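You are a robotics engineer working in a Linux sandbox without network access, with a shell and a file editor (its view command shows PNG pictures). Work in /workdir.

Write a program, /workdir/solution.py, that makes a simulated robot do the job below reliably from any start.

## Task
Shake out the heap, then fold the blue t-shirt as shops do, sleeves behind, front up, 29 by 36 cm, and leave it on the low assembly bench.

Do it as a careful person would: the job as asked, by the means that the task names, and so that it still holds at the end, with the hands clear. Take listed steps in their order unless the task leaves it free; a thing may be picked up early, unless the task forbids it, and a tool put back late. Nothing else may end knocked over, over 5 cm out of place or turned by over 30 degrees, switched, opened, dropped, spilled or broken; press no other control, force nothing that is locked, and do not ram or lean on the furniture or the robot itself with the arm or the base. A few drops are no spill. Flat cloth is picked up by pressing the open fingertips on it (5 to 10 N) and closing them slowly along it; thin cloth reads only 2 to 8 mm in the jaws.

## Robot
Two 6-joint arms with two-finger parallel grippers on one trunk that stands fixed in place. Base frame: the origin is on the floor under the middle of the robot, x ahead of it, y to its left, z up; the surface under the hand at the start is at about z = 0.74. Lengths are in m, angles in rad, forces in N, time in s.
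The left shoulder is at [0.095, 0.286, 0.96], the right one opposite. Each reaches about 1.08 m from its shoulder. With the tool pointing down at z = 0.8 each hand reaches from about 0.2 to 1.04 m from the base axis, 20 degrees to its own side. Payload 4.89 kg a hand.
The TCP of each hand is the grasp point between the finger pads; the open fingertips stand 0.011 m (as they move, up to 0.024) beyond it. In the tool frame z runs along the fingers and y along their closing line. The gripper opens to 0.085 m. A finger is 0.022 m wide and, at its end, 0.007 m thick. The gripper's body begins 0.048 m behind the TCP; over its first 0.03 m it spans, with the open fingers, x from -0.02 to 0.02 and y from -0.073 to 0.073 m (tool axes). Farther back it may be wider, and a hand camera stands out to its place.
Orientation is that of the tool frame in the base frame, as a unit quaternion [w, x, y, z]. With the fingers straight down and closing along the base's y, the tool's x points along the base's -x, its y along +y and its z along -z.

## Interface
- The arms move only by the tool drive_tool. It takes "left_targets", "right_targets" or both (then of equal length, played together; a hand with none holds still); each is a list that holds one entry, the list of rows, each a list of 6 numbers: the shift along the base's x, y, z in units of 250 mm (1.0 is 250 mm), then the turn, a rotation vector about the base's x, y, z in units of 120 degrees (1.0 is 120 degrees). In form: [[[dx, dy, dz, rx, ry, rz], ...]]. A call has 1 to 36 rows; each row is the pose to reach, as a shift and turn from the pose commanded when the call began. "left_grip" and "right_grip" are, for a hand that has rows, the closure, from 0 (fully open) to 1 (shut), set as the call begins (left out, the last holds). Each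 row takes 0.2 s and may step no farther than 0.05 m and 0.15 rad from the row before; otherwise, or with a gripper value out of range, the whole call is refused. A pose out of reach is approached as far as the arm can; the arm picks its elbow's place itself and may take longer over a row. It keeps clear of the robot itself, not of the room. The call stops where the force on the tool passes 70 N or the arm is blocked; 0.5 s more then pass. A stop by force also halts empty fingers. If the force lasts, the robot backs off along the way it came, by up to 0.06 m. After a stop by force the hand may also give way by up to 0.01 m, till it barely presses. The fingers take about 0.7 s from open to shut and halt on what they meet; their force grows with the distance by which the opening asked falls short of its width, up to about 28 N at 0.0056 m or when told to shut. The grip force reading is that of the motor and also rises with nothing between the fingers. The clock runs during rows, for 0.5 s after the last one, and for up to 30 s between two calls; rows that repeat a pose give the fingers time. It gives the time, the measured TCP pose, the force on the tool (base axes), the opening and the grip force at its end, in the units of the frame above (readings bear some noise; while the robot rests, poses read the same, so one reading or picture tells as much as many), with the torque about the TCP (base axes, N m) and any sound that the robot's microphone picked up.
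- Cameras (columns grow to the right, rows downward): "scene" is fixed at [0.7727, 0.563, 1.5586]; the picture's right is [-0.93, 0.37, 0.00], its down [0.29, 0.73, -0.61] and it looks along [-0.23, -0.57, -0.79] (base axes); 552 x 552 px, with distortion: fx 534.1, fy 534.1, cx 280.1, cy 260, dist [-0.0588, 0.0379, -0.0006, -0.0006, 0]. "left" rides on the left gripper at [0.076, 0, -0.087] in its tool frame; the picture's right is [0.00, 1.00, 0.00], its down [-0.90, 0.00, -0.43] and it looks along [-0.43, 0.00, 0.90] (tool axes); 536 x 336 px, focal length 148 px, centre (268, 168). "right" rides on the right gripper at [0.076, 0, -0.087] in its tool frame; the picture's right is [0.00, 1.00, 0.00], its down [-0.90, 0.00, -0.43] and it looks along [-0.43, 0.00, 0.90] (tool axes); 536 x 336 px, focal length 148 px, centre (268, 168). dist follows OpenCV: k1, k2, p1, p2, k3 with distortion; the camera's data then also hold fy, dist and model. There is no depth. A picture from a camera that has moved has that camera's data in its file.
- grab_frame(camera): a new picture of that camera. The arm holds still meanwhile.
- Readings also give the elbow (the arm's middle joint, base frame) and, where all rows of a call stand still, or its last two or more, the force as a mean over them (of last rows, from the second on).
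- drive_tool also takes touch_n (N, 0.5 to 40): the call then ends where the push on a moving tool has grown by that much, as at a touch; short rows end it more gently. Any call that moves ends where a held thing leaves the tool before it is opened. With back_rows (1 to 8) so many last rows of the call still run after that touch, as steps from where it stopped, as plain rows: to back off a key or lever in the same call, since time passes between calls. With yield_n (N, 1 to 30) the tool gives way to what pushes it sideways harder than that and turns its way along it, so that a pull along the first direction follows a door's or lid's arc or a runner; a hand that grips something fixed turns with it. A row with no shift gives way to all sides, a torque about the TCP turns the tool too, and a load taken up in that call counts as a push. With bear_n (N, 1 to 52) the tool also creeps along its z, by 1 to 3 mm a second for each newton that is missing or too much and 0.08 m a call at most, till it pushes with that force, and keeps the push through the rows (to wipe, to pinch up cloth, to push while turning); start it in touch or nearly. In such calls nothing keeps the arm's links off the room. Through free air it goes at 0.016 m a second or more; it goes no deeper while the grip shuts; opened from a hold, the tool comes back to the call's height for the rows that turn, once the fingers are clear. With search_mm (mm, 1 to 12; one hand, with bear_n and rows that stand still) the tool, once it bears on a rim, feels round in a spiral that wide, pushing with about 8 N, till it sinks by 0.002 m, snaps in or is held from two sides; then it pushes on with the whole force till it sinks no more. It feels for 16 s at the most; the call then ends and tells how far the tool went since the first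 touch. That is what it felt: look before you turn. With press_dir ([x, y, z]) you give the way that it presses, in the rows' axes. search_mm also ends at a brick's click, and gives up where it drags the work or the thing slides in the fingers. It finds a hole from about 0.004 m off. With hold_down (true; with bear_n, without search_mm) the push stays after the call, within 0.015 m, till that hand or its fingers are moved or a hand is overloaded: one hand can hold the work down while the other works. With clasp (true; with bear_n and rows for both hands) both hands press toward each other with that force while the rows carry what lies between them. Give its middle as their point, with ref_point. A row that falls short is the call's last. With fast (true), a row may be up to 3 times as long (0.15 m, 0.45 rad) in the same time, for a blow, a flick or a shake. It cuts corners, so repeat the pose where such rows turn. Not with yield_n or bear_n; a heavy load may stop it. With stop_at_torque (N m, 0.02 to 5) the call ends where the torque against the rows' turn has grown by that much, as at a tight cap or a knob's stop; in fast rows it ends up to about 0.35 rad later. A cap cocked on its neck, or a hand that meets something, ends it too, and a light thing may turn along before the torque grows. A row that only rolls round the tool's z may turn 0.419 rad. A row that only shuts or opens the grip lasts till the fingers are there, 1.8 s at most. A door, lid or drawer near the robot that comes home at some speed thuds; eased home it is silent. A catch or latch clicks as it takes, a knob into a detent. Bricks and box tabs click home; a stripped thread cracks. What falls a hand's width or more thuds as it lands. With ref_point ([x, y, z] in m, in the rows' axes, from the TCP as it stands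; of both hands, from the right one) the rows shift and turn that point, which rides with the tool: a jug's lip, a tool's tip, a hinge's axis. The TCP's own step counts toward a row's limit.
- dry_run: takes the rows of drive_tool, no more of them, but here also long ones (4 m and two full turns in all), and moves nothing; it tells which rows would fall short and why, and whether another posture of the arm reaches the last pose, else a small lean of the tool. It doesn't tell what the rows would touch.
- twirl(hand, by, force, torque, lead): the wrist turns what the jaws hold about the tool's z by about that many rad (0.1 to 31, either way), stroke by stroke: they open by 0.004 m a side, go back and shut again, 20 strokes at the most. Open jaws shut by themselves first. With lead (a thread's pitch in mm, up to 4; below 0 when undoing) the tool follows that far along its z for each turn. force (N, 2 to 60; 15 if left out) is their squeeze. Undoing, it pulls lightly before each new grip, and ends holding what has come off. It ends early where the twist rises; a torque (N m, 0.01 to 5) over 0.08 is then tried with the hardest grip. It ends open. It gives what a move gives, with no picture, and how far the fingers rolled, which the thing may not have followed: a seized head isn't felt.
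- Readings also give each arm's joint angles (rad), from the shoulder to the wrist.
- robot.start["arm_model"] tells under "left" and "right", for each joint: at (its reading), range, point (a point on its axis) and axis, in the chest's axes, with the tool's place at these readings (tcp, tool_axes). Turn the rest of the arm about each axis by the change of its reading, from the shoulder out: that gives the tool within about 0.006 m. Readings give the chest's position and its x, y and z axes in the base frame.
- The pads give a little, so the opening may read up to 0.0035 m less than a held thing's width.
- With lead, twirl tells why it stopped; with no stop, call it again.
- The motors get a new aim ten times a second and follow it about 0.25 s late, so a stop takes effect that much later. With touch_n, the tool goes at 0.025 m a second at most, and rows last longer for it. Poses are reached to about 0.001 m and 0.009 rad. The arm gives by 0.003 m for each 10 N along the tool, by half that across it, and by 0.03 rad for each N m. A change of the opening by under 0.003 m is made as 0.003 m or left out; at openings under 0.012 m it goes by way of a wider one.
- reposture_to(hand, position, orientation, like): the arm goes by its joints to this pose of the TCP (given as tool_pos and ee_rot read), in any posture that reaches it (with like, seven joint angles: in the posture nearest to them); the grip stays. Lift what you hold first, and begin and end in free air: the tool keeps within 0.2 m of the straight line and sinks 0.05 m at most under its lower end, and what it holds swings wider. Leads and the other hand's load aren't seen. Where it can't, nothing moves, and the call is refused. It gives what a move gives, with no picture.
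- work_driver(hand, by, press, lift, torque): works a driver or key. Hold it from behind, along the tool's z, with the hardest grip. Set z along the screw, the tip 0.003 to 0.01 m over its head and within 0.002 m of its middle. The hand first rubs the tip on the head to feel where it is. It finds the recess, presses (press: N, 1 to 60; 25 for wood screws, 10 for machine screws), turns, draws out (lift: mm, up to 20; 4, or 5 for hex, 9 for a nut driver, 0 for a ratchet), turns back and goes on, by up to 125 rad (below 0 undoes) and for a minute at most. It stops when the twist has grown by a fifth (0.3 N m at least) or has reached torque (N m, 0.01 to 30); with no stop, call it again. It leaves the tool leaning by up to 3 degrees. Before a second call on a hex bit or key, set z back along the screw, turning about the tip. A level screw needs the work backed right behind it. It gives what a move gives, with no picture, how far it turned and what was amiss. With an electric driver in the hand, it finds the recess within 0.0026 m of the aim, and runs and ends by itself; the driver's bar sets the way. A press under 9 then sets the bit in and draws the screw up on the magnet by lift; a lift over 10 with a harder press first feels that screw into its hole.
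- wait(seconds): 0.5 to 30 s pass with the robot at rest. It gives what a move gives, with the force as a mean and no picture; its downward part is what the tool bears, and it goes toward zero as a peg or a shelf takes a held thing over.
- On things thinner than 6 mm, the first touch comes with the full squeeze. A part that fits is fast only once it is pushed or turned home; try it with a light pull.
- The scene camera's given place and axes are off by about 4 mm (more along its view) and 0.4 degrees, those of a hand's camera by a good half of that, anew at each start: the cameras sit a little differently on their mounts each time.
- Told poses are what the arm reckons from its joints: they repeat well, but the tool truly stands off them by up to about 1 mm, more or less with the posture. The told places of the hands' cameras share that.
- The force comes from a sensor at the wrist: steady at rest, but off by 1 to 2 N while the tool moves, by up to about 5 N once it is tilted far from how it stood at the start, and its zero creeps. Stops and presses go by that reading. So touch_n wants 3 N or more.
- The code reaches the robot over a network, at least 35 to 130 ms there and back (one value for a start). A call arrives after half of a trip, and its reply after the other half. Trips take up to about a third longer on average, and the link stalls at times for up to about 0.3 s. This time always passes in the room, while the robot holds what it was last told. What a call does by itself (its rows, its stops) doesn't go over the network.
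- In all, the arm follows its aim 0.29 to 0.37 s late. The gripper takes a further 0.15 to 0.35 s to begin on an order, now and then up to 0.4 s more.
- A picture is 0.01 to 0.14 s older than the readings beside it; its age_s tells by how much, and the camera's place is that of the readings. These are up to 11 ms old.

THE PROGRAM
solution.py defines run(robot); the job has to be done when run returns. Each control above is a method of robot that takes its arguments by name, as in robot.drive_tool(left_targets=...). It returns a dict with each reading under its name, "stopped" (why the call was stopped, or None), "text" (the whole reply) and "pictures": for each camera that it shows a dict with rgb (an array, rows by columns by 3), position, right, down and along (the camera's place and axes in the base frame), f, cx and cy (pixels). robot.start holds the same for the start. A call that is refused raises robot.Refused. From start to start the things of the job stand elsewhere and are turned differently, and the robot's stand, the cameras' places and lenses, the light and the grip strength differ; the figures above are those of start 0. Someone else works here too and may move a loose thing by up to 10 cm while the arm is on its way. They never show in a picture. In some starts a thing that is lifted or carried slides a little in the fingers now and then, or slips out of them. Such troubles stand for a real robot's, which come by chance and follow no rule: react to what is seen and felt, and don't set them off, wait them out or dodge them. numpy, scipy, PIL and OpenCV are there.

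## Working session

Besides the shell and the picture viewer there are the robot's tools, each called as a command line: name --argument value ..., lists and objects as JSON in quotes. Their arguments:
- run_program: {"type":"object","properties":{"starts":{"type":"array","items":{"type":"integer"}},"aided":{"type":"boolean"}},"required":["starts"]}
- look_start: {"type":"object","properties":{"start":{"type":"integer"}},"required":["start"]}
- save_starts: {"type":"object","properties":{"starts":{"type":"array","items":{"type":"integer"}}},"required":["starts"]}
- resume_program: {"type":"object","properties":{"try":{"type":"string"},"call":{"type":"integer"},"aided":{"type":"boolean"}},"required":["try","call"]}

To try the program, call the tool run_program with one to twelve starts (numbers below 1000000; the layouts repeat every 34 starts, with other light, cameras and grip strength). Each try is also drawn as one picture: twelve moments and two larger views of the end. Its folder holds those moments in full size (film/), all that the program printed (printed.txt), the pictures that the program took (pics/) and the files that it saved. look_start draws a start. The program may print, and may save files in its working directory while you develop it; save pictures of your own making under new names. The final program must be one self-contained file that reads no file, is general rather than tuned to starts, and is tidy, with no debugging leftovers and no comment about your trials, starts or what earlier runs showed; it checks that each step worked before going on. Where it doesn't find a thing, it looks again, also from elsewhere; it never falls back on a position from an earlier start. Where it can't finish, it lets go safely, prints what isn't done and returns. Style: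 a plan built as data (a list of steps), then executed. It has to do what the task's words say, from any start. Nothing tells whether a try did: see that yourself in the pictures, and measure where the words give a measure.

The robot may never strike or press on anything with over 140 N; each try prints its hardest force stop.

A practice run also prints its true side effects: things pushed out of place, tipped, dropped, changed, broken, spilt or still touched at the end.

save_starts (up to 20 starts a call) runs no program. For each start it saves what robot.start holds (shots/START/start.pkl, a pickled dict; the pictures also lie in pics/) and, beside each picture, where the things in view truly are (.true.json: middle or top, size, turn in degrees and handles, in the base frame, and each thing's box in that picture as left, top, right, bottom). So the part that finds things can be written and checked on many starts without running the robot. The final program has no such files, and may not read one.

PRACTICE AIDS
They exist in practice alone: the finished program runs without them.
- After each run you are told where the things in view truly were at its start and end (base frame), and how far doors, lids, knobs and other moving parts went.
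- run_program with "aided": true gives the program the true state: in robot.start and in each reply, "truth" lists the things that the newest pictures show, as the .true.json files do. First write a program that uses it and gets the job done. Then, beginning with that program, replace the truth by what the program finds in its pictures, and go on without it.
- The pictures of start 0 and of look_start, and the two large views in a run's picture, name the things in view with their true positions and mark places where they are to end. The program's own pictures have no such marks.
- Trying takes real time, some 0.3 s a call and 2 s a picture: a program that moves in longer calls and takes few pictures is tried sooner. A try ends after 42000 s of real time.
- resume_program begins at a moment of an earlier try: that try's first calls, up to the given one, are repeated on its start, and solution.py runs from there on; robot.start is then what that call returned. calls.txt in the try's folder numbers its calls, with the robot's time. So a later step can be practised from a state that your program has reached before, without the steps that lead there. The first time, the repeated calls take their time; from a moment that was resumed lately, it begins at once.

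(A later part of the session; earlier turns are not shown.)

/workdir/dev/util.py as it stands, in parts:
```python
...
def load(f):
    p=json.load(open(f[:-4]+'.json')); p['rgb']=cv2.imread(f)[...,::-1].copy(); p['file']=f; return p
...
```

```bash
cd /workdir; cat dev/e3.py dev/proxy.py dev/util.py dev/mock0.py dev/mont.py
```

```text
W=Waypoint
def run(robot):
    A=Arms(robot)
    T={t['name']:t for t in robot.truth}
    b=T['low assembly bench']['top']; x0=b[0]-0.4; yb=b[1]+0.44
    t=T['white laundry tote']; a=np.radians(t['yaw']); ya=t['centre'][1]+0.145*abs(np.sin(a))+0.106*abs(np.cos(a)); yc=(ya+yb)/2
    var=int(robot.start['pictures']['scene']['f']*10+robot.start['left_tool_pos'][2]*1e4)
    along=var%2; print('var along',along)
    yaw={}
    def survey():
        A.follow({'left':[W(above((x0+0.36,yc+0.05),0.62),tool_turn(0,-0.1),0.7)],'right':[W(above((0.4,-0.2),0.5),tool_turn(0.9,0.5),0.7)]},dict.fromkeys(HANDS,0.085))
        A.picture('left'); A.picture('scene')
        return np.array(robot.shirt()['own_corners'])
    def pinch(spots):
        R={}
        for h,(xy,cl) in spots.items():
            r=pinch_turn(h,xy,cl) or pinch_turn(h,xy,cl,1.5); note('pinch',h,xy,cl,r); yaw[h]=r[0]; R[h]=tool_turn(*r)
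        A.follow({h:[W(above(spots[h][0],0.12),R[h],0.6),W(above(spots[h][0],0.04),R[h],0.3),W(above(spots[h][0],0.026),R[h],0.1)] for h in spots},dict.fromkeys(spots,0.05))
        A.stay(spots,2,bear_n=7); A.stay(spots,3,0.0,bear_n=7)
        A.follow({h:[W(A.position(h)+0.08*UP,R[h],0.25)] for h in spots})
        if not all(A.holds(h) for h in spots): raise Setback('miss')
    def shake(hs,n=2):
        A.follow({h:[W(A.position(h)+d*UP,A.turn(h),0.74) for d in (-0.12,-0.12,0,0)*n] for h in hs})
    def pair(x,gap,z,sp=0.4): return {h:W(above((x,yc+SIDE[h]*gap/2),z),tool_turn(yaw[h]),sp) for h in HANDS}
    def go(*ps,**k): return A.follow({h:[p[h] for p in ps] for h in HANDS},**k)
    def spread(gap,drop,xs,xe):
        d=heading(A.position('left')-A.position('right'))
        for h in HANDS: yaw[h]+=wrap(np.pi/2-d)
        yaw['left']=np.clip(yaw['left'],-2.0,2.3); yaw['right']=np.clip(yaw['right'],-1.8,2.6)
        z=drop+0.07; xm=0.55
        go({h:W(above(A.position(h),max(0.35,A.position(h)[2]-0.74)),A.turn(h)) for h in HANDS},pair(xm,gap-0.07,z))
        A.follow({h:[W(A.position(h)+[0,SIDE[h]*0.07,0],A.turn(h),0.1)] for h in HANDS},touch_n=3.5)
        gap=np.linalg.norm(A.position('left')-A.position('right')); note('gap',gap); gap-=0.015
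        A.follow({h:[W(A.position(h)+[0,-SIDE[h]*0.0075,d],A.turn(h),0.74) for d in (0,)+(-0.1,-0.1,0,0)*2] for h in HANDS})
        for c in ('left','right','scene'): A.picture(c)
        s=np.sign(xe-xs); xs=min(xs,0.8)
        go(pair(xs,gap,z),pair(xs,gap,drop-0.02),pair(xe-s*0.08,gap,0.07,0.3),pair(xe,gap,0.035,0.2))
        A.stay(HANDS,3,0.05)
        A.follow({h:[W(A.position(h)+0.12*UP,A.turn(h),0.3)] for h in HANDS})
    oc=survey(); c=np.array(robot.shirt()['centre'])
    k=2
    if np.linalg.norm(oc[0]-c)>0.13 and abs(oc[0,1]-c[1])<0.02: k=0
    d=unit((c-oc[k])[:2])
    pinch({'left':(oc[k,:2]+0.018*d,heading(d)+np.pi/2)})
    P=np.array([x0+0.27,ya+0.13]); yaw['left']=0
    A.follow({'left':[W(above(A.position('left'),0.4),A.turn('left')),W(above(P,0.92),tool_turn(0))]})
    shake(['left'])
    rv=W(above(P+[-0.03,-0.03],0.27),tool_turn(1.2,0.1)); r0=W(A.position('right'),A.turn('right'))
    A.picture('right')
    A.follow({'left':[W(above(P,0.72),tool_turn(0)),W(above(P+[0,0.3],0.5),tool_turn(0),0.35),W(above(P+[0,0.56],0.46),tool_turn(0),0.35)],'right':[r0,r0,rv]})
    A.picture('right'); A.picture('scene')
    oc=np.array(robot.shirt()['own_corners']); L=A.position('left')
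    k=np.argmax(np.linalg.norm(oc-L,axis=1)); d=unit((L-oc[k])[:2])
    pinch({'right':(oc[k,:2]+0.02*d,heading(d)+np.pi/2)})
    spread(0.72,0.48,x0+0.55,x0+0.1)
    oc=survey(); c=oc[:,:2].mean(0)
    def two(i,j):
        if oc[i,1]+0.3*oc[i,0]<oc[j,1]+0.3*oc[j,0]: i,j=j,i
        c=np.array(robot.shirt()['centre'])
        cl=heading(oc[i]-oc[j])+(0 if along else np.pi/2)
        pinch({h:(oc[k,:2]+0.025*unit((c-oc[k])[:2]),cl) for h,k in zip(HANDS,(i,j))})
    two(2,3)
    spread(0.65,0.55,x0+0.68,x0+0.14) if (var//2)%2 else spread(0.65,0.55,x0+0.08,x0+0.64)
    oc=survey()
    two(0,1)
    spread(0.39,0.64,x0+0.08,x0+0.68) if (var//4)%2 else spread(0.39,0.64,x0+0.66,x0+0.07)
    survey()
    A.follow({'left':[W(above((x0+0.25,yc),0.35),tool_turn(0,-0.1),0.7)]}); A.picture('left')
    A.follow({'left':[W(above((x0+0.55,yc),0.35),tool_turn(0,-0.1),0.7)]}); A.picture('left')


# ======== development wrapper
import time as _time, pickle as _pickle, traceback as _tb
class _Proxy:
    def __init__(s, robot):
        s._r=robot; s.start=robot.start; s.Refused=robot.Refused; s.t0=_time.time(); s.n=0
        s.f=open('log.txt','w'); s.rec=[]; s.truth=robot.start.get('truth'); s.st=robot.start
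        s.rec.append((0,'start',{}, {k:v for k,v in robot.start.items() if k!='pictures'}))
    def shirt(s):
        for t in s.truth or []:
            if 'shirt' in t['name']: return t
    def note(s,*a): print('   #',*a,file=s.f,flush=True)
    def __getattr__(s,name):
        fn=getattr(s._r,name)
        def call(**kw):
            who='/'.join(f.name for f in _tb.extract_stack()[-6:-1] if f.name not in('drive','follow','run','_run','picture','<module>','main'))
            try: res=fn(**kw)
            except s.Refused as e:
                s.note('REFUSED',who,e); raise
            s.n+=1
            if any('shirt' in t['name'] for t in res.get('truth') or []): s.truth=res['truth']
            s.rec.append((s.n,name,kw,{k:v for k,v in res.items() if k!='pictures'}))
            r3=lambda v,n=3:' '.join(f'{x:.{n}f}' for x in v)
            if name=='grab_frame':
                t=s.shirt()
                print(s.n,'pic',kw['camera'],who,(t['lies_open'],t['own_corners'],t['neck']) if t else '',file=s.f,flush=True)
            elif 'left_tool_pos' in res:
                s.st=res; rows=len((kw.get('left_targets') or kw.get('right_targets') or [[]])[0])
                print(s.n,f"[{_time.time()-s.t0:.0f}] t={res['time_s']:.1f} {who} n={rows}",*[f"{h[0].upper()}({r3(res[h+'_tool_pos'])}) w{res[h+'_gripper_width']*1000:.1f} F({r3(res[h+'_force'],1)})" for h in HANDS if h+'_targets' in kw],*(['STOP',res['stopped']] if res['stopped'] else []),res.get('sound',''),file=s.f,flush=True)
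            return res
        return call
_run=run
def run(robot):
    global note
    p=_Proxy(robot); note=p.note
    try: _run(p)
    except Exception: p.note(_tb.format_exc()); print('CRASH',_tb.format_exc()[-300:])
    _pickle.dump(p.rec,open('rec.pkl','wb'))
import json,glob,pickle,os,numpy as np,cv2
def load(f):
    p=json.load(open(f[:-4]+'.json')); p['rgb']=cv2.imread(f)[...,::-1].copy(); p['file']=f; return p
def proj(p,X):
    d=np.asarray(X,float)-p['position']; z=np.maximum(d@np.array(p['along']),1e-3); x=d@np.array(p['right'])/z; y=d@np.array(p['down'])/z
    if 'dist' in p:
        k1,k2,p1,p2,k3=p['dist']; r=x*x+y*y; s=1+k1*r+k2*r*r+k3*r**3
        x,y=x*s+2*p1*x*y+p2*(r+2*x*x),y*s+p1*(r+2*y*y)+2*p2*x*y
    return np.stack([p['cx']-.5+p['f']*x,p['cy']-.5+p.get('fy',p['f'])*y],-1)
def top(p,c,half=(0.44,0.5),res=0.003,gamma=0.7,z=0.745):
    xs=c[0]+half[0]-np.arange(0,2*half[0]-1e-6,res); ys=c[1]+half[1]-np.arange(0,2*half[1]-1e-6,res)
    X=np.stack([*np.meshgrid(xs,ys,indexing='ij'),np.full((len(xs),len(ys)),z)],-1)
    m=proj(p,X).astype(np.float32); im=cv2.remap(p['rgb'],m[...,0],m[...,1],cv2.INTER_CUBIC)
    return (255*(im/255)**gamma).astype(np.uint8), lambda q:(int((ys[0]-q[1])/res),int((xs[0]-q[0])/res))
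def pics(run):
    """grabbed pictures in order, with the truth and readings at that time"""
    fs=[f for f in sorted(glob.glob(run+'/pics/*.png'),key=lambda f:int(os.path.basename(f).split('_')[0])) if not os.path.basename(f).startswith('000')]
    rec=pickle.load(open(run+'/rec.pkl','rb')); out=[]; st=rec[0][3]; i=0
    for n,name,kw,res in rec:
        if 'left_tool_pos' in res: st=res
        if name=='grab_frame':
            while not fs[i].endswith(kw['camera']+'.png'): i+=1
            p=load(fs[i]); i+=1; p['n']=n; p['cam']=kw['camera']; p['st']=st
            p['truth']=next((t for t in res.get('truth') or [] if 'shirt' in t['name']),None); out.append(p)
    return out
def bench(run):
    s=int(run.rstrip('/').split('start')[-1].split('_')[0])%34
    return json.load(open(f'/workdir/shots/{s}/pics/000_left.true.json'))['things'][0]['top']
def grid(ims,cols,out):
    h=max(i.shape[0] for i in ims); w=max(i.shape[1] for i in ims)
    ims=[cv2.copyMakeBorder(np.ascontiguousarray(i),0,h-i.shape[0],0,w-i.shape[1],cv2.BORDER_CONSTANT) for i in ims]
    while len(ims)%cols: ims.append(ims[0]*0)
    cv2.imwrite(out,np.vstack([np.hstack(ims[i:i+cols]) for i in range(0,len(ims),cols)])[...,::-1])
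def label(im,s): cv2.putText(im,str(s),(3,14),0,0.5,(255,255,0),1); return im
import sys,pickle,json,numpy as np,os,time
sys.path.insert(0,'/workdir'); import solution as S
from scipy.spatial.transform import Rotation as Ro
class M:
    class Refused(Exception): pass
    def __init__(s,n):
        s.start=pickle.load(open(f'/workdir/shots/{n}/start.pkl','rb')); s.start['truth']=json.load(open(f'/workdir/shots/{n}/pics/000_left.true.json'))['things']; s.st=dict(s.start); s.k=0
    def grab_frame(s,camera):
        s.k+=1
        if s.k>3: s.st['truth'][1]['own_corners']=[[.4,.15,.74],[.4,.55,.74],[.8,.05,.74],[.8,.65,.74]]
        return s.st
    def drive_tool(s,**k):
        st=s.st=dict(s.st)
        for h in S.HANDS:
            if h+'_targets' not in k: continue
            rows=np.array(k[h+'_targets'][0]); p0=np.array(st[h+'_tool_pos']); r0=Ro.from_quat(np.roll(st[h+'_ee_rot'],-1)); p,r=p0,r0; m=3 if k.get('fast') else 1
            for row in rows:
                p1=p0+row[:3]*.25; r1=Ro.from_rotvec(row[3:]*S.ROW_TURN)*r0
                assert np.linalg.norm(p1-p)<=.05*m and (r1*r.inv()).magnitude()<=.15*m
                if not S.posture(h,p1,r1): print('unreach',round(st['time_s'],1),h,p1.round(2))
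                p,r=p1,r1
            st[h+'_tool_pos']=p.tolist(); st[h+'_ee_rot']=np.roll(r.as_quat(),1).tolist()
            if h+'_grip' in k: st[h+'_gripper_width']=max(.004,.085*(1-k[h+'_grip']))
        st['time_s']+=len(rows)*.2+.7
        return st
os.chdir('/tmp')
for n in map(int,sys.argv[1:]):
    t=time.time(); m=M(n); S.run(m); print(n,m.st['time_s'],time.time()-t)
import sys,cv2,numpy as np,os
out,cols,scale=sys.argv[1],int(sys.argv[2]),float(sys.argv[3])
ims=[]
for f in sys.argv[4:]:
    im=cv2.imread(f)
    if im.shape[0]!=336: im=cv2.resize(im,(int(im.shape[1]*336/im.shape[0]),336),interpolation=cv2.INTER_AREA)
    c=np.zeros((336,536,3),np.uint8); c[:,:im.shape[1]]=im[:,:536]
    c=cv2.resize(c,None,fx=scale,fy=scale,interpolation=cv2.INTER_CUBIC if scale>1 else cv2.INTER_AREA)
    cv2.putText(c,f.split('/')[-3][-8:]+' '+os.path.basename(f)[:-4],(3,14),0,0.45,(0,255,255),1); ims.append(c)
while len(ims)%cols: ims.append(ims[0]*0)
cv2.imwrite(out,np.vstack([np.hstack(ims[i:i+cols]) for i in range(0,len(ims),cols)]))
```

```bash
cd /workdir; cat dev/v5.py; cat dev/v5b.py; ls v; cat runs/005_start0/log.txt | cut -c1-220; python3 -c "
import json;print(json.dumps(json.load(open('shots/0/pics/000_left.true.json')),indent=0)[:3000])" | tr -d '\n'
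```

```text
import sys; sys.path.insert(0,'dev'); from util import *
ims=[]
for grp in ([0,9,17,21,22,1],[32,13,15,18,23,4]):
  for n in (28,44,60):
    for s in grp:
        run=f'runs/005_start{s}'; p=[p for p in pics(run) if p['n']==n][0]; b=bench(run)
        im,f=top(p,(b[0],b[1]+0.04),res=0.0031)
        t=p['truth']
        for i,q in enumerate(t['own_corners']+[t['neck']]): cv2.circle(im,f(q),2,[(255,0,0),(255,0,0),(0,255,0),(0,255,0),(255,255,0)][i],-1)
        ims.append(label(im,f"{s} {t['lies_open']}"))
grid(ims,6,'v/a.png')
import sys; sys.path.insert(0,'dev'); from util import *
ims=[];air=[]
for s in [0,9,17,21,22,1,32,13,15,18,23,4]:
    run=f'runs/005_start{s}'; P=pics(run); p=[p for p in P if p['n']==12][0]; R=np.array(p['st']['right_tool_pos'])
    im,f=top(p,(R[0]+0.03,R[1]+0.25),half=(0.15,0.24),res=0.0015)
    t=p['truth']
    for i,q in enumerate(t['own_corners']+[t['neck']]): cv2.circle(im,f(q),2,[(255,0,0),(255,0,0),(0,255,0),(0,255,0),(255,255,0)][i],-1)
    ims.append(label(im,f"{s}"))
    if s in (9,13,18):
        for n in (53,54,55):
            p=[p for p in P if p['n']==n][0]; im=p['rgb']
            if n==55: im=cv2.resize(im,(336,336))
            air.append(label(im.copy(),f'{s} {p["cam"]}'))
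grid(ims,6,'v/a.png'); grid(air,3,'v/b.png')
ims=[]
for s,n in ((9,28),(18,60)):
    run=f'runs/005_start{s}'; p=[p for p in pics(run) if p['n']==n][0]; t=p['truth']; print(t)
    c=(0.55,0.36) if s==9 else (0.6,0.42)
    im,f=top(p,c,half=(0.38,0.42),res=0.001); ims.append(im)
grid(ims,2,'v/c.png')
a.png
b.png
c.png
ov0.png
ov1.png
1 [4] t=1.6 survey n=4 L(0.596 0.355 1.360) w85.2 F(0.0 -0.4 -0.4) R(0.400 -0.200 1.240) w85.2 F(1.5 0.7 -0.2) 
2 pic left survey (0.13, [[0.396, 0.233, 0.742], [0.431, 0.213, 0.742], [0.399, 0.085, 0.755], [0.41, 0.143, 0.742]], [0.563, 0.169, 0.807])
3 pic scene survey (0.13, [[0.396, 0.233, 0.742], [0.431, 0.213, 0.742], [0.399, 0.085, 0.755], [0.41, 0.143, 0.742]], [0.563, 0.169, 0.807])
   # pinch left [0.41134053 0.09810386] 2.386185495049223 (np.float64(0.8153891682543266), np.float64(0.0))
4 [47] t=4.5 pinch n=8 L(0.411 0.098 0.767) w50.4 F(0.3 -0.3 1.5) 
5 [132] t=5.7 pinch/stay n=2 L(0.411 0.098 0.765) w50.4 F(0.0 0.4 2.7) 
6 [405] t=9.0 pinch/stay n=3 L(0.411 0.097 0.768) w3.3 F(0.7 -0.6 7.5) 
7 [490] t=10.3 pinch n=2 L(0.410 0.098 0.845) w3.3 F(0.0 0.0 -0.5) 
8 [640] t=13.2  n=10 L(0.505 0.022 1.660) w3.3 F(-1.6 2.0 1.4) 
9 [769] t=16.5 shake n=8 L(0.506 0.021 1.659) w3.3 F(-1.6 2.2 1.5) 
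10 pic right _run_code (0.06, [[0.569, 0.005, 0.891], [0.533, -0.008, 1.116], [0.496, 0.013, 1.644], [0.478, 0.004, 1.003]], [0.496, -0.077, 1.354])
11 [953] t=20.6  n=14 L(0.504 0.582 1.201) w3.3 F(-0.1 0.1 -0.8) R(0.475 -0.009 1.009) w85.2 F(0.5 0.2 0.4) 
12 pic right _run_code (0.19, [[0.55, 0.223, 0.742], [0.53, 0.347, 0.786], [0.484, 0.582, 1.194], [0.47, 0.239, 0.746]], [0.423, 0.559, 0.871])
13 pic scene _run_code (0.19, [[0.55, 0.223, 0.742], [0.53, 0.347, 0.786], [0.484, 0.582, 1.194], [0.47, 0.239, 0.746]], [0.425, 0.56, 0.87])
   # pinch right [0.54744654 0.24283633] 3.269615280968128 (np.float64(1.6988189541732313), np.float64(0.0))
14 [1060] t=22.9 pinch n=6 R(0.548 0.243 0.769) w50.4 F(-1.0 0.2 5.4) 
15 [1129] t=24.0 pinch/stay n=2 R(0.548 0.243 0.769) w50.7 F(-0.1 0.4 6.3) 
16 [1306] t=26.6 pinch/stay n=3 R(0.548 0.243 0.771) w8.7 F(0.7 1.5 6.4) 
17 [1394] t=27.7 pinch n=2 R(0.547 0.242 0.848) w8.4 F(1.3 0.5 -1.5) 
18 [1556] t=30.3 spread/go n=8 L(0.550 0.630 1.290) w3.3 F(-0.5 -1.8 -0.7) R(0.550 -0.019 1.290) w8.4 F(0.9 2.4 -1.4) 
19 [1662] t=32.1 spread n=4 L(0.549 0.647 1.290) w3.3 F(-0.1 -3.6 -0.6) R(0.549 -0.035 1.290) w8.4 F(0.8 4.1 -1.3) STOP stopped in row 2 (right hand): the force on the tool changed by as much as was asked; the commanded 
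   # gap 0.6828000659050935
20 [1904] t=34.7 spread n=9 L(0.549 0.640 1.290) w3.3 F(0.0 -2.3 -0.3) R(0.550 -0.028 1.290) w8.4 F(0.6 2.4 -1.5) 
21 pic left spread (0.17, [[0.546, -0.054, 1.262], [0.533, 0.11, 1.231], [0.531, 0.642, 1.283], [0.518, -0.032, 1.217]], [0.515, 0.338, 1.134])
22 pic right spread (0.16, [[0.546, -0.054, 1.262], [0.532, 0.11, 1.232], [0.531, 0.642, 1.283], [0.517, -0.032, 1.218]], [0.514, 0.338, 1.135])
23 pic scene spread (0.17, [[0.546, -0.054, 1.262], [0.533, 0.11, 1.232], [0.531, 0.642, 1.283], [0.518, -0.032, 1.217]], [0.516, 0.338, 1.135])
24 [2392] t=39.3 spread/go n=17 L(0.335 0.640 0.775) w3.3 F(0.0 -2.1 0.3) R(0.335 -0.028 0.777) w8.1 F(3.0 2.1 4.0) 
25 [2677] t=41.9 spread/stay n=3 L(0.336 0.640 0.775) w50.4 F(0.2 -0.2 -0.2) R(0.335 -0.029 0.777) w50.4 F(0.8 0.0 0.5) 
26 [2780] t=43.1 spread n=2 L(0.335 0.640 0.895) w50.4 F(-0.1 -0.2 -0.2) R(0.336 -0.028 0.896) w50.4 F(0.2 1.0 -0.9) 
27 [2814] t=45.2 survey n=5 L(0.595 0.356 1.360) w85.2 F(-0.4 0.1 -0.1) R(0.399 -0.200 1.240) w85.2 F(0.3 1.1 -0.4) 
28 pic left survey (0.25, [[0.341, -0.055, 0.746], [0.353, 0.118, 0.747], [0.323, 0.638, 0.763], [0.368, -0.021, 0.741]], [0.408, 0.333, 0.742])
29 pic scene survey (0.25, [[0.341, -0.055, 0.746], [0.353, 0.118, 0.747], [0.323, 0.638, 0.763], [0.368, -0.021, 0.741]], [0.408, 0.333, 0.742])
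   # pinch left [0.32630409 0.6132193 ] 3.2097720949238764 (np.float64(1.6389757681289798), np.float64(0.0))
   # pinch right [0.36888527 0.00398432] 3.2097720949238764 (np.float64(1.6389757681289798), np.float64(0.0))
30 [2983] t=49.1 two/pinch n=9 L(0.326 0.613 0.766) w50.4 F(0.1 -0.4 0.5) R(0.369 0.005 0.770) w50.4 F(-1.1 -0.2 13.1) 
31 [3112] t=50.2 two/pinch/stay n=2 L(0.326 0.613 0.763) w50.4 F(0.0 -0.6 4.6) R(0.369 0.005 0.771) w49.5 F(-0.5 0.7 9.3) 
32 [3881] t=56.4 two/pinch/stay n=3 L(0.327 0.614 0.767) w6.3 F(0.9 -0.5 6.8) R(0.369 0.004 0.775) w7.5 F(1.0 0.7 7.2) 
33 [4011] t=57.5 two/pinch n=2 L(0.326 0.613 0.844) w6.0 F(0.1 -0.5 -0.7) R(0.370 0.004 0.852) w7.2 F(0.7 0.3 -1.5) 
34 [4263] t=60.8 spread/go n=8 L(0.549 0.596 1.361) w6.0 F(0.0 -0.5 -0.5) R(0.549 0.016 1.361) w7.2 F(0.9 1.1 -2.2) 
35 [4430] t=63.4 spread n=4 L(0.548 0.633 1.360) w6.0 F(-0.1 -3.2 -0.8) R(0.549 -0.020 1.360) w7.2 F(1.1 3.3 -1.2) STOP stopped in row 3 (left hand): the force on the tool changed by as much as was asked; the commanded p
   # gap 0.6530009571202786
36 [4599] t=66.2 spread n=9 L(0.549 0.625 1.361) w6.0 F(0.0 -1.9 -0.5) R(0.549 -0.013 1.361) w7.2 F(1.4 2.7 -1.1) 
37 pic left spread (0.13, [[0.557, -0.047, 1.272], [0.543, 0.161, 1.07], [0.548, 0.654, 1.349], [0.543, -0.03, 1.233]], [0.531, 0.347, 1.19])
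38 pic right spread (0.13, [[0.557, -0.047, 1.272], [0.543, 0.16, 1.07], [0.548, 0.654, 1.349], [0.542, -0.03, 1.233]], [0.533, 0.347, 1.189])
39 pic scene spread (0.13, [[0.557, -0.047, 1.272], [0.543, 0.161, 1.07], [0.548, 0.654, 1.349], [0.54, -0.03, 1.233]], [0.532, 0.347, 1.19])
40 [5213] t=71.2 spread/go n=19 L(0.374 0.625 0.775) w6.0 F(0.0 -1.9 0.0) R(0.376 -0.013 0.777) w6.9 F(2.3 2.5 5.4) 
41 [5923] t=75.0 spread/stay n=3 L(0.376 0.625 0.775) w50.1 F(-0.5 0.1 0.2) R(0.376 -0.013 0.777) w50.4 F(0.1 1.2 0.1) 
42 [6098] t=76.2 spread n=2 L(0.376 0.626 0.894) w50.1 F(-0.2 -0.1 -0.3) R(0.376 -0.014 0.893) w50.4 F(0.9 0.9 -0.7) 
43 [6136] t=78.4 survey n=6 L(0.595 0.355 1.360) w85.2 F(-0.3 -0.3 -0.2) R(0.401 -0.200 1.240) w85.2 F(0.0 0.9 -1.1) 
44 pic left survey (0.31, [[0.452, -0.061, 0.754], [0.62, 0.168, 0.742], [0.375, 0.642, 0.751], [0.471, -0.026, 0.741]], [0.497, 0.345, 0.742])
45 pic scene survey (0.31, [[0.452, -0.061, 0.754], [0.62, 0.168, 0.742], [0.375, 0.642, 0.751], [0.471, -0.026, 0.741]], [0.497, 0.345, 0.742])
   # pinch left [0.59595737 0.17485215] 2.508654532199562 (np.float64(0.937858205404666), np.float64(0.0))
   # pinch right [ 0.44922014 -0.03615503] 2.508654532199562 (np.float64(0.9378582054046657), np.float64(0.0))
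46 [6243] t=81.2 two/pinch n=8 L(0.596 0.175 0.766) w50.1 F(-0.1 -0.1 0.3) R(0.449 -0.036 0.769) w51.3 F(0.2 -0.6 9.9) 
47 [6429] t=82.4 two/pinch/stay n=2 L(0.596 0.175 0.763) w50.4 F(0.2 -0.2 3.0) R(0.449 -0.036 0.770) w50.1 F(-0.2 1.4 7.2) 
48 [6937] t=88.5 two/pinch/stay n=3 L(0.596 0.175 0.766) w4.5 F(-1.1 -0.1 7.1) R(0.449 -0.036 0.773) w3.6 F(1.1 1.5 7.0) 
49 [6998] t=89.7 two/pinch n=2 L(0.596 0.175 0.843) w3.9 F(-0.3 -0.3 -0.4) R(0.449 -0.036 0.850) w3.3 F(0.4 0.3 -0.3) 
50 [7081] t=92.6 spread/go n=9 L(0.550 0.466 1.451) w3.9 F(0.1 -0.8 -0.1) R(0.550 0.145 1.450) w3.3 F(1.0 1.7 -1.4) 
51 [7161] t=96.0 spread n=4 L(0.550 0.524 1.450) w3.9 F(0.6 -2.5 -0.3) R(0.550 0.088 1.449) w3.3 F(0.4 2.9 -1.3) STOP stopped in row 4 (right hand): the force on the tool changed by as much as was asked; the commanded po
   # gap 0.43570198530647064
52 [7220] t=99.2 spread n=9 L(0.551 0.515 1.450) w3.9 F(0.1 -1.5 0.0) R(0.550 0.095 1.450) w3.3 F(1.1 2.4 -0.8) 
53 pic left spread (0.13, [[0.592, 0.087, 1.378], [0.555, 0.526, 1.43], [0.576, 0.45, 0.896], [0.577, 0.123, 1.434]], [0.615, 0.172, 1.066])
54 pic right spread (0.13, [[0.592, 0.087, 1.378], [0.555, 0.526, 1.43], [0.579, 0.452, 0.896], [0.577, 0.123, 1.434]], [0.619, 0.172, 1.067])
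55 pic scene spread (0.13, [[0.592, 0.087, 1.378], [0.555, 0.526, 1.43], [0.572, 0.45, 0.895], [0.577, 0.123, 1.434]], [0.618, 0.172, 1.066])
56 [7346] t=104.8 spread/go n=21 L(0.914 0.516 0.775) w3.9 F(-0.4 -1.6 0.7) R(0.915 0.095 0.776) w3.3 F(0.2 2.5 0.9) 
57 [7412] t=107.4 spread/stay n=3 L(0.914 0.517 0.775) w50.4 F(-0.4 0.0 0.2) R(0.915 0.095 0.775) w50.4 F(1.5 1.0 0.7) 
58 [7437] t=108.6 spread n=2 L(0.915 0.517 0.895) w50.4 F(0.0 0.0 -0.6) R(0.915 0.095 0.895) w50.4 F(1.1 1.2 -1.5) 
59 [7443] t=111.0 survey n=6 L(0.594 0.355 1.361) w85.2 F(-0.4 0.0 0.0) R(0.400 -0.199 1.241) w85.2 F(1.2 1.2 -0.9) 
60 pic left survey (0.53, [[0.849, 0.094, 0.748], [0.929, 0.516, 0.749], [0.403, 0.467, 0.742], [0.918, 0.125, 0.741]], [0.606, 0.172, 0.742])
61 pic scene survey (0.53, [[0.849, 0.094, 0.748], [0.929, 0.516, 0.749], [0.403, 0.467, 0.742], [0.918, 0.125, 0.741]], [0.606, 0.172, 0.742])
62 [7449] t=112.9  n=3 L(0.485 0.307 1.089) w85.2 F(0.0 -0.1 0.2) 
63 pic left _run_code (0.53, [[0.849, 0.094, 0.748], [0.929, 0.516, 0.749], [0.403, 0.467, 0.742], [0.918, 0.125, 0.741]], [0.606, 0.172, 0.742])
64 [7454] t=114.6  n=3 L(0.785 0.305 1.089) w85.2 F(-0.4 -0.1 -0.4) 
65 pic left _run_code (0.53, [[0.849, 0.094, 0.748], [0.929, 0.516, 0.749], [0.403, 0.467, 0.742], [0.918, 0.125, 0.741]], [0.606, 0.172, 0.742])
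{"time_s": 0.0,"things": [{"name": "low assembly bench","top": [0.635,0.28,0.74],"size": [1.26,0.8],"yaw": -90.0},{"name": "blue work t-shirt","centre": [0.496,0.188,0.785],"corners": [[0.377,0.288,0.772],[0.406,0.069,0.75],[0.622,0.15,0.791],[0.584,0.269,0.837]],"top_z": 0.875,"own_corners": [[0.396,0.233,0.742],[0.431,0.213,0.742],[0.399,0.085,0.755],[0.41,0.143,0.742]],"lies_open": 0.13,"neck": [0.563,0.169,0.807],"box": [59,18,204,171]},{"name": "white laundry tote","centre": [0.613,-0.222,0.777],"size": [0.29,0.212,0.075],"yaw": 177.0,"tilt": 0,"foot_top_z": [0.74,0.815],"box": [0,91,76,227]},{"name": "red plug","centre": [0.524,0.738,0.747],"size": [0.014,0.014,0.048],"yaw": -90.0,"tilt": 90,"foot_top_z": [0.74,0.754],"box": [415,107,431,131]},{"name": "red plug","centre": [0.524,0.762,0.747],"size": [0.014,0.014,0.048],"yaw": -90.0,"tilt": 90,"foot_top_z": [0.74,0.754],"box": [426,107,442,131]},{"name": "red lead","centre": [0.681,0.75,0.743],"corners": [[0.546,0.762,0.747],[0.546,0.738,0.747],[0.803,0.737,0.742],[0.805,0.765,0.742]],"top_z": 0.747,"box": [377,131,429,220]},{"name": "yellow plug","centre": [0.524,0.785,0.747],"size": [0.014,0.014,0.048],"yaw": -90.0,"tilt": 90,"foot_top_z": [0.74,0.754],"box": [437,107,454,131]}]}
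```

```bash
cd /workdir; python3 dev/v5.py; python3 -c "
import cv2;print(cv2.imread('v/a.png').shape)"
```

```text
(1704, 1938, 3)
```

View /workdir/v/a.png

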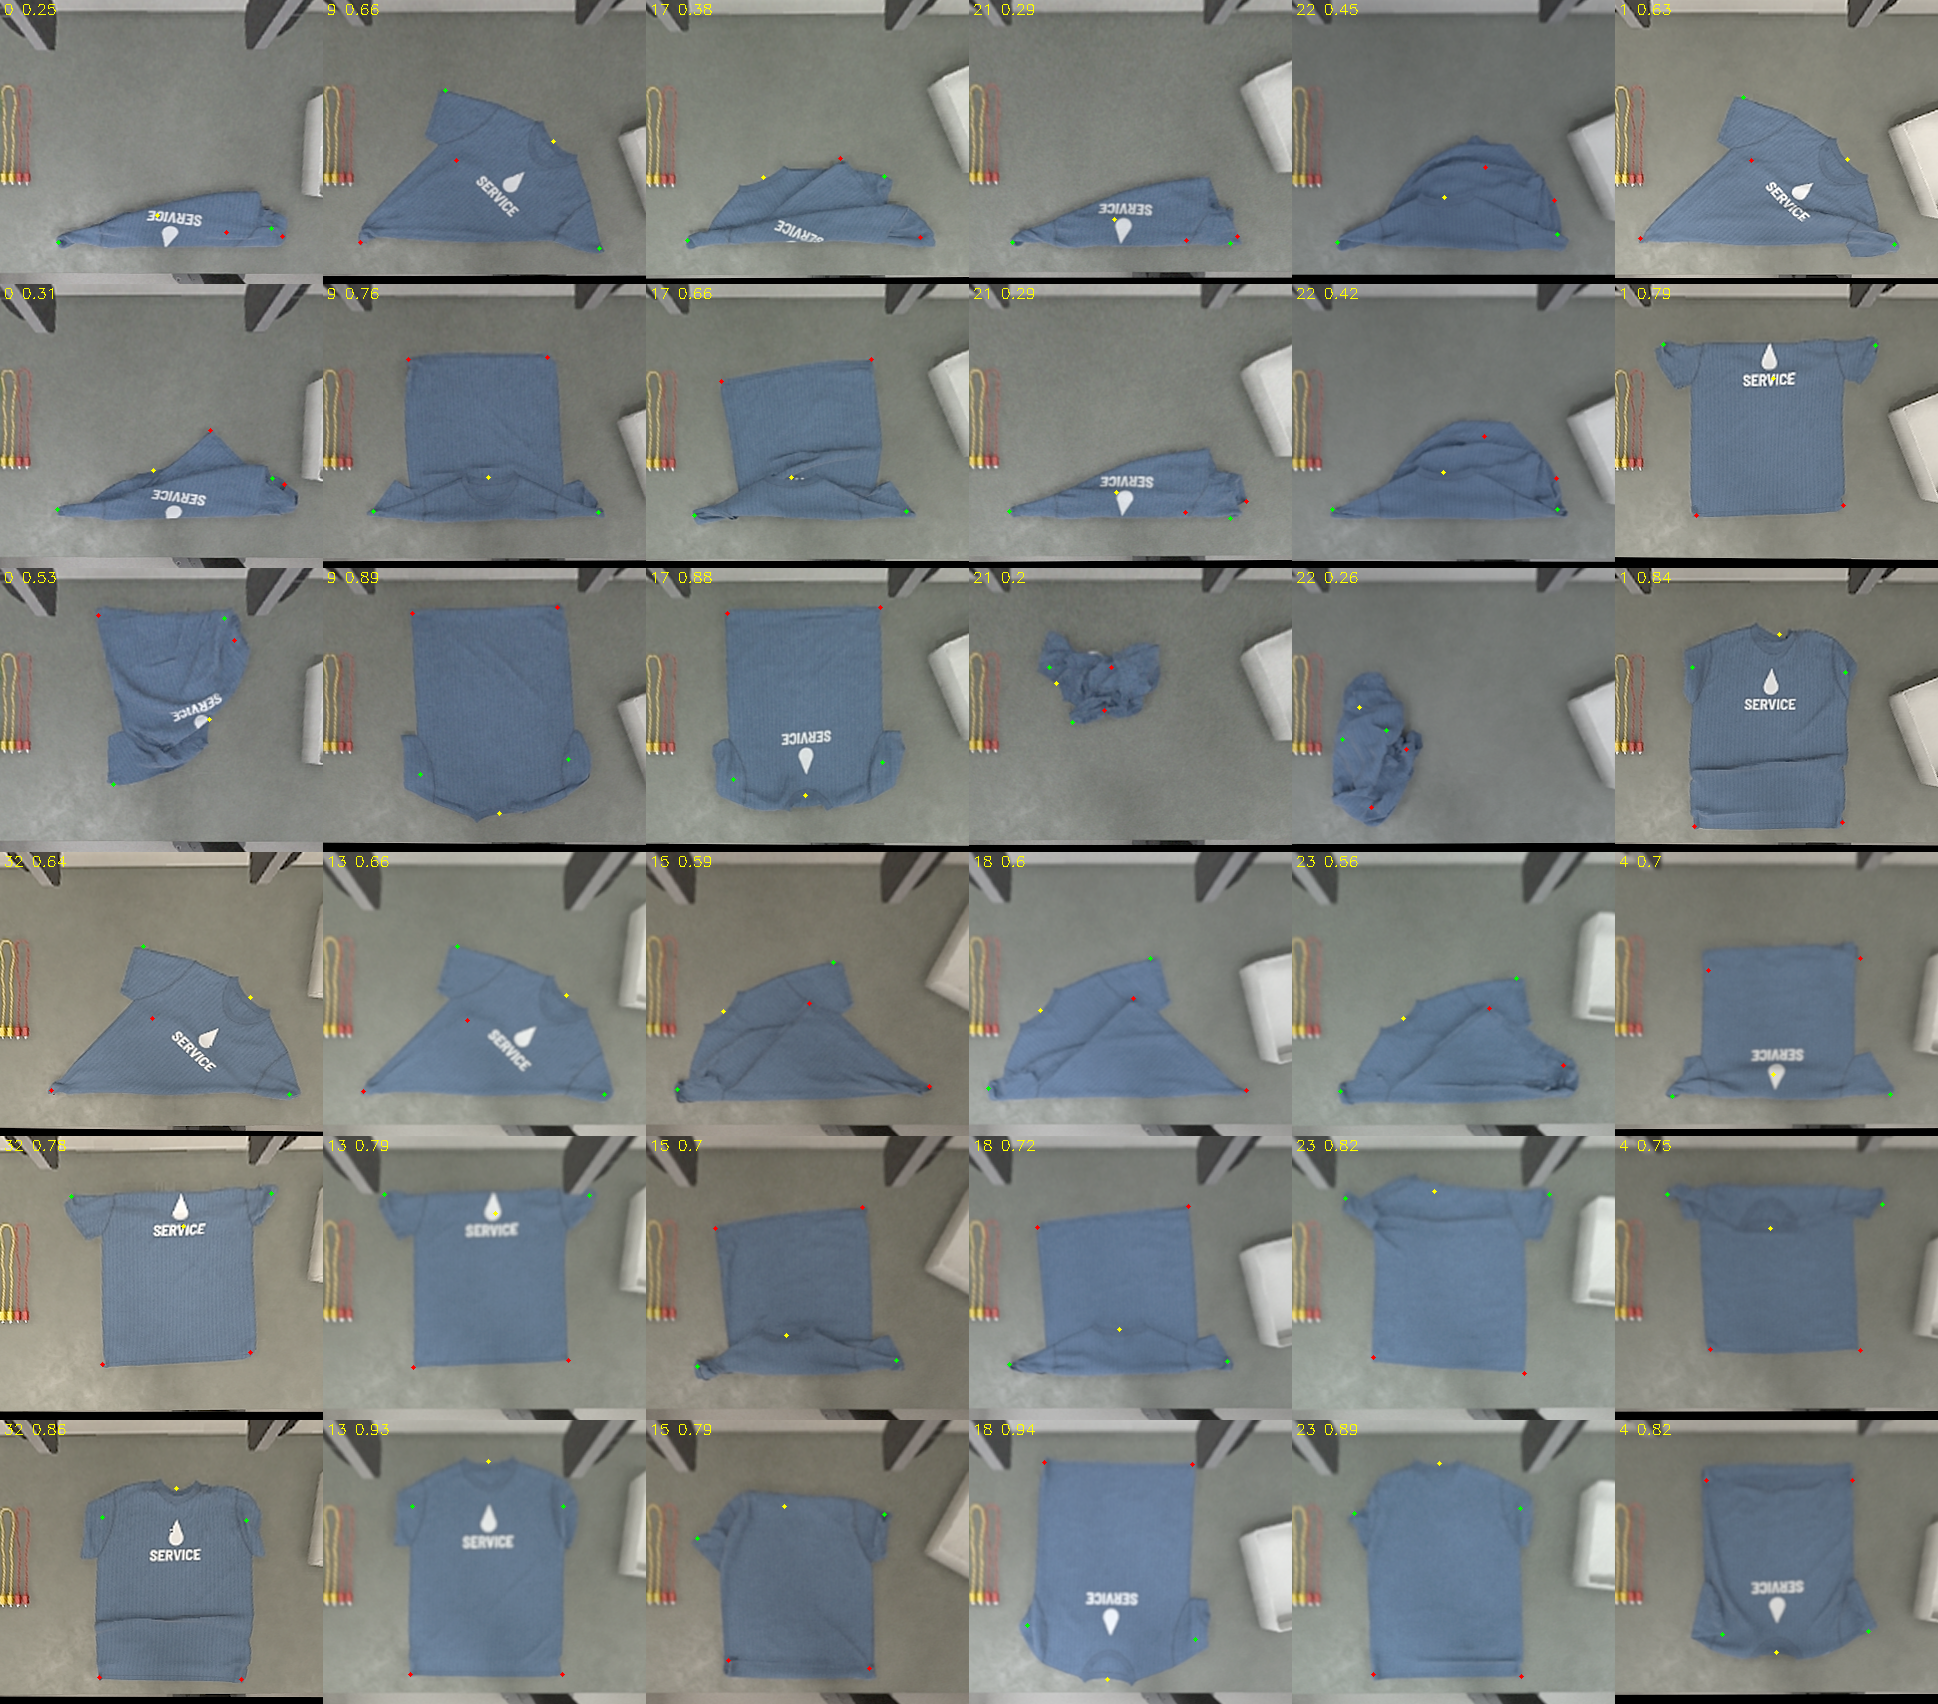

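```bash
cd /workdir; tail -12 runs/005_start13/calls.txt | cut -c1-200; tail -8 runs/005_start13/log.txt | cut -c1-250; python3 - <<'E'
import json,numpy as np
for s in range(34):
    T={t['name']:t for f in ('left','right','scene') for t in json.load(open(f'shots/{s}/pics/000_{f}.true.json'))['things']}
    b=T['low assembly bench']['top']; t=T['white laundry tote']; a=np.radians(t['yaw'])
    ya=t['centre'][1]+0.145*abs(np.sin(a))+0.106*abs(np.cos(a)); xa=t['centre'][0]-0.145*abs(np.cos(a))-0.106*abs(np.sin(a))
    print(s,'x0 %.3f by %.2f ya %.2f yb %.2f tote c %.2f %.2f xmin-x0 %.2f yaw %d'%(b[0]-.4,b[1],ya,b[1]+.45,t['centre'][0]-b[0]+.4,t['centre'][1],xa-b[0]+.4,t['yaw']),T['blue work t-shirt']['centre'][:2])
E
```

```text
54 96.9 s grab_frame
55 97.0 s grab_frame
56 102.0 s drive_tool
57 104.1 s drive_tool
58 105.2 s drive_tool
59 107.2 s drive_tool
60 107.3 s grab_frame
61 107.4 s grab_frame
62 108.9 s drive_tool
63 109.0 s grab_frame
64 110.4 s drive_tool
65 110.5 s grab_frame
58 [6837] t=105.2 spread n=2 L(0.305 0.584 0.895) w50.2 F(-0.3 0.1 -0.3) R(0.305 0.139 0.895) w50.5 F(-0.3 0.0 0.1) 
59 [6842] t=107.2 survey n=5 L(0.594 0.412 1.360) w85.1 F(-1.0 0.4 -0.3) R(0.399 -0.200 1.240) w85.1 F(-2.9 -0.8 -0.9) 
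60 pic left survey (0.93, [[0.285, 0.599, 0.742], [0.286, 0.129, 0.742], [0.808, 0.124, 0.743], [0.808, 0.592, 0.743]], [0.945, 0.357, 0.742])
61 pic scene survey (0.93, [[0.285, 0.599, 0.742], [0.286, 0.129, 0.742], [0.808, 0.124, 0.743], [0.808, 0.592, 0.743]], [0.945, 0.357, 0.742])
62 [6847] t=108.9  n=3 L(0.486 0.362 1.091) w85.1 F(-0.2 0.8 0.3) 
63 pic left _run_code (0.93, [[0.285, 0.599, 0.742], [0.286, 0.129, 0.742], [0.808, 0.124, 0.743], [0.808, 0.592, 0.743]], [0.945, 0.357, 0.742])
64 [6851] t=110.4  n=3 L(0.785 0.361 1.089) w85.1 F(0.0 -0.3 -0.3) 
65 pic left _run_code (0.93, [[0.285, 0.599, 0.742], [0.286, 0.129, 0.742], [0.808, 0.124, 0.743], [0.808, 0.592, 0.743]], [0.945, 0.357, 0.742])
0 x0 0.235 by 0.28 ya -0.11 yb 0.73 tote c 0.38 -0.22 xmin-x0 0.23 yaw 177 [0.496, 0.188]
1 x0 0.285 by 0.28 ya -0.03 yb 0.73 tote c 0.35 -0.18 xmin-x0 0.17 yaw -158 [0.542, 0.197]
2 x0 0.235 by 0.38 ya 0.01 yb 0.83 tote c 0.30 -0.11 xmin-x0 0.15 yaw -173 [0.496, 0.288]
3 x0 0.235 by 0.38 ya -0.04 yb 0.83 tote c 0.29 -0.15 xmin-x0 0.14 yaw 178 [0.494, 0.272]
4 x0 0.285 by 0.33 ya -0.06 yb 0.78 tote c 0.35 -0.19 xmin-x0 0.19 yaw 171 [0.546, 0.238]
5 x0 0.235 by 0.38 ya 0.00 yb 0.83 tote c 0.28 -0.14 xmin-x0 0.11 yaw 164 [0.496, 0.288]
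6 x0 0.235 by 0.38 ya -0.00 yb 0.83 tote c 0.48 -0.12 xmin-x0 0.33 yaw -175 [0.496, 0.288]
7 x0 0.235 by 0.38 ya 0.00 yb 0.83 tote c 0.52 -0.11 xmin-x0 0.37 yaw -177 [0.492, 0.297]
8 x0 0.235 by 0.38 ya 0.02 yb 0.83 tote c 0.45 -0.09 xmin-x0 0.30 yaw 179 [0.494, 0.272]
9 x0 0.285 by 0.28 ya -0.08 yb 0.73 tote c 0.32 -0.23 xmin-x0 0.15 yaw -159 [0.542, 0.197]
10 x0 0.235 by 0.48 ya 0.12 yb 0.93 tote c 0.44 -0.03 xmin-x0 0.27 yaw 161 [0.496, 0.388]
11 x0 0.285 by 0.33 ya 0.00 yb 0.78 tote c 0.45 -0.14 xmin-x0 0.28 yaw 165 [0.546, 0.238]
12 x0 0.235 by 0.38 ya 0.05 yb 0.83 tote c 0.27 -0.08 xmin-x0 0.11 yaw 170 [0.492, 0.297]
13 x0 0.235 by 0.33 ya -0.05 yb 0.78 tote c 0.50 -0.17 xmin-x0 0.34 yaw 172 [0.492, 0.247]
14 x0 0.235 by 0.38 ya 0.03 yb 0.83 tote c 0.39 -0.11 xmin-x0 0.22 yaw 164 [0.494, 0.272]
15 x0 0.235 by 0.33 ya 0.01 yb 0.78 tote c 0.50 -0.15 xmin-x0 0.33 yaw 151 [0.494, 0.222]
16 x0 0.235 by 0.38 ya 0.04 yb 0.83 tote c 0.51 -0.11 xmin-x0 0.34 yaw -159 [0.492, 0.297]
17 x0 0.285 by 0.28 ya -0.05 yb 0.73 tote c 0.48 -0.20 xmin-x0 0.31 yaw -157 [0.546, 0.188]
18 x0 0.235 by 0.33 ya 0.03 yb 0.78 tote c 0.36 -0.10 xmin-x0 0.19 yaw -166 [0.494, 0.222]
19 x0 0.235 by 0.38 ya 0.05 yb 0.83 tote c 0.44 -0.07 xmin-x0 0.28 yaw 175 [0.494, 0.272]
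20 x0 0.335 by 0.38 ya 0.04 yb 0.83 tote c 0.36 -0.11 xmin-x0 0.19 yaw 158 [0.592, 0.297]
21 x0 0.285 by 0.28 ya -0.02 yb 0.73 tote c 0.47 -0.17 xmin-x0 0.30 yaw -157 [0.546, 0.188]
22 x0 0.285 by 0.28 ya -0.02 yb 0.73 tote c 0.34 -0.18 xmin-x0 0.16 yaw -155 [0.546, 0.188]
23 x0 0.235 by 0.33 ya -0.00 yb 0.78 tote c 0.46 -0.12 xmin-x0 0.30 yaw 174 [0.494, 0.222]
24 x0 0.235 by 0.38 ya 0.07 yb 0.83 tote c 0.53 -0.06 xmin-x0 0.37 yaw -172 [0.496, 0.288]
25 x0 0.235 by 0.38 ya 0.06 yb 0.83 tote c 0.29 -0.06 xmin-x0 0.13 yaw 174 [0.494, 0.272]
26 x0 0.285 by 0.38 ya 0.07 yb 0.83 tote c 0.37 -0.07 xmin-x0 0.20 yaw -165 [0.542, 0.297]
27 x0 0.235 by 0.43 ya 0.08 yb 0.88 tote c 0.40 -0.04 xmin-x0 0.25 yaw -175 [0.494, 0.322]
28 x0 0.235 by 0.38 ya 0.07 yb 0.83 tote c 0.32 -0.10 xmin-x0 0.14 yaw -153 [0.494, 0.272]
29 x0 0.335 by 0.48 ya 0.11 yb 0.93 tote c 0.37 -0.02 xmin-x0 0.21 yaw -166 [0.594, 0.372]
30 x0 0.235 by 0.43 ya 0.15 yb 0.88 tote c 0.50 -0.01 xmin-x0 0.32 yaw 153 [0.493, 0.322]
31 x0 0.235 by 0.38 ya -0.07 yb 0.83 tote c 0.30 -0.18 xmin-x0 0.15 yaw 178 [0.496, 0.288]
32 x0 0.285 by 0.28 ya -0.14 yb 0.73 tote c 0.52 -0.27 xmin-x0 0.36 yaw 172 [0.542, 0.197]
33 x0 0.235 by 0.38 ya 0.04 yb 0.83 tote c 0.37 -0.09 xmin-x0 0.22 yaw 174 [0.494, 0.272]
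```

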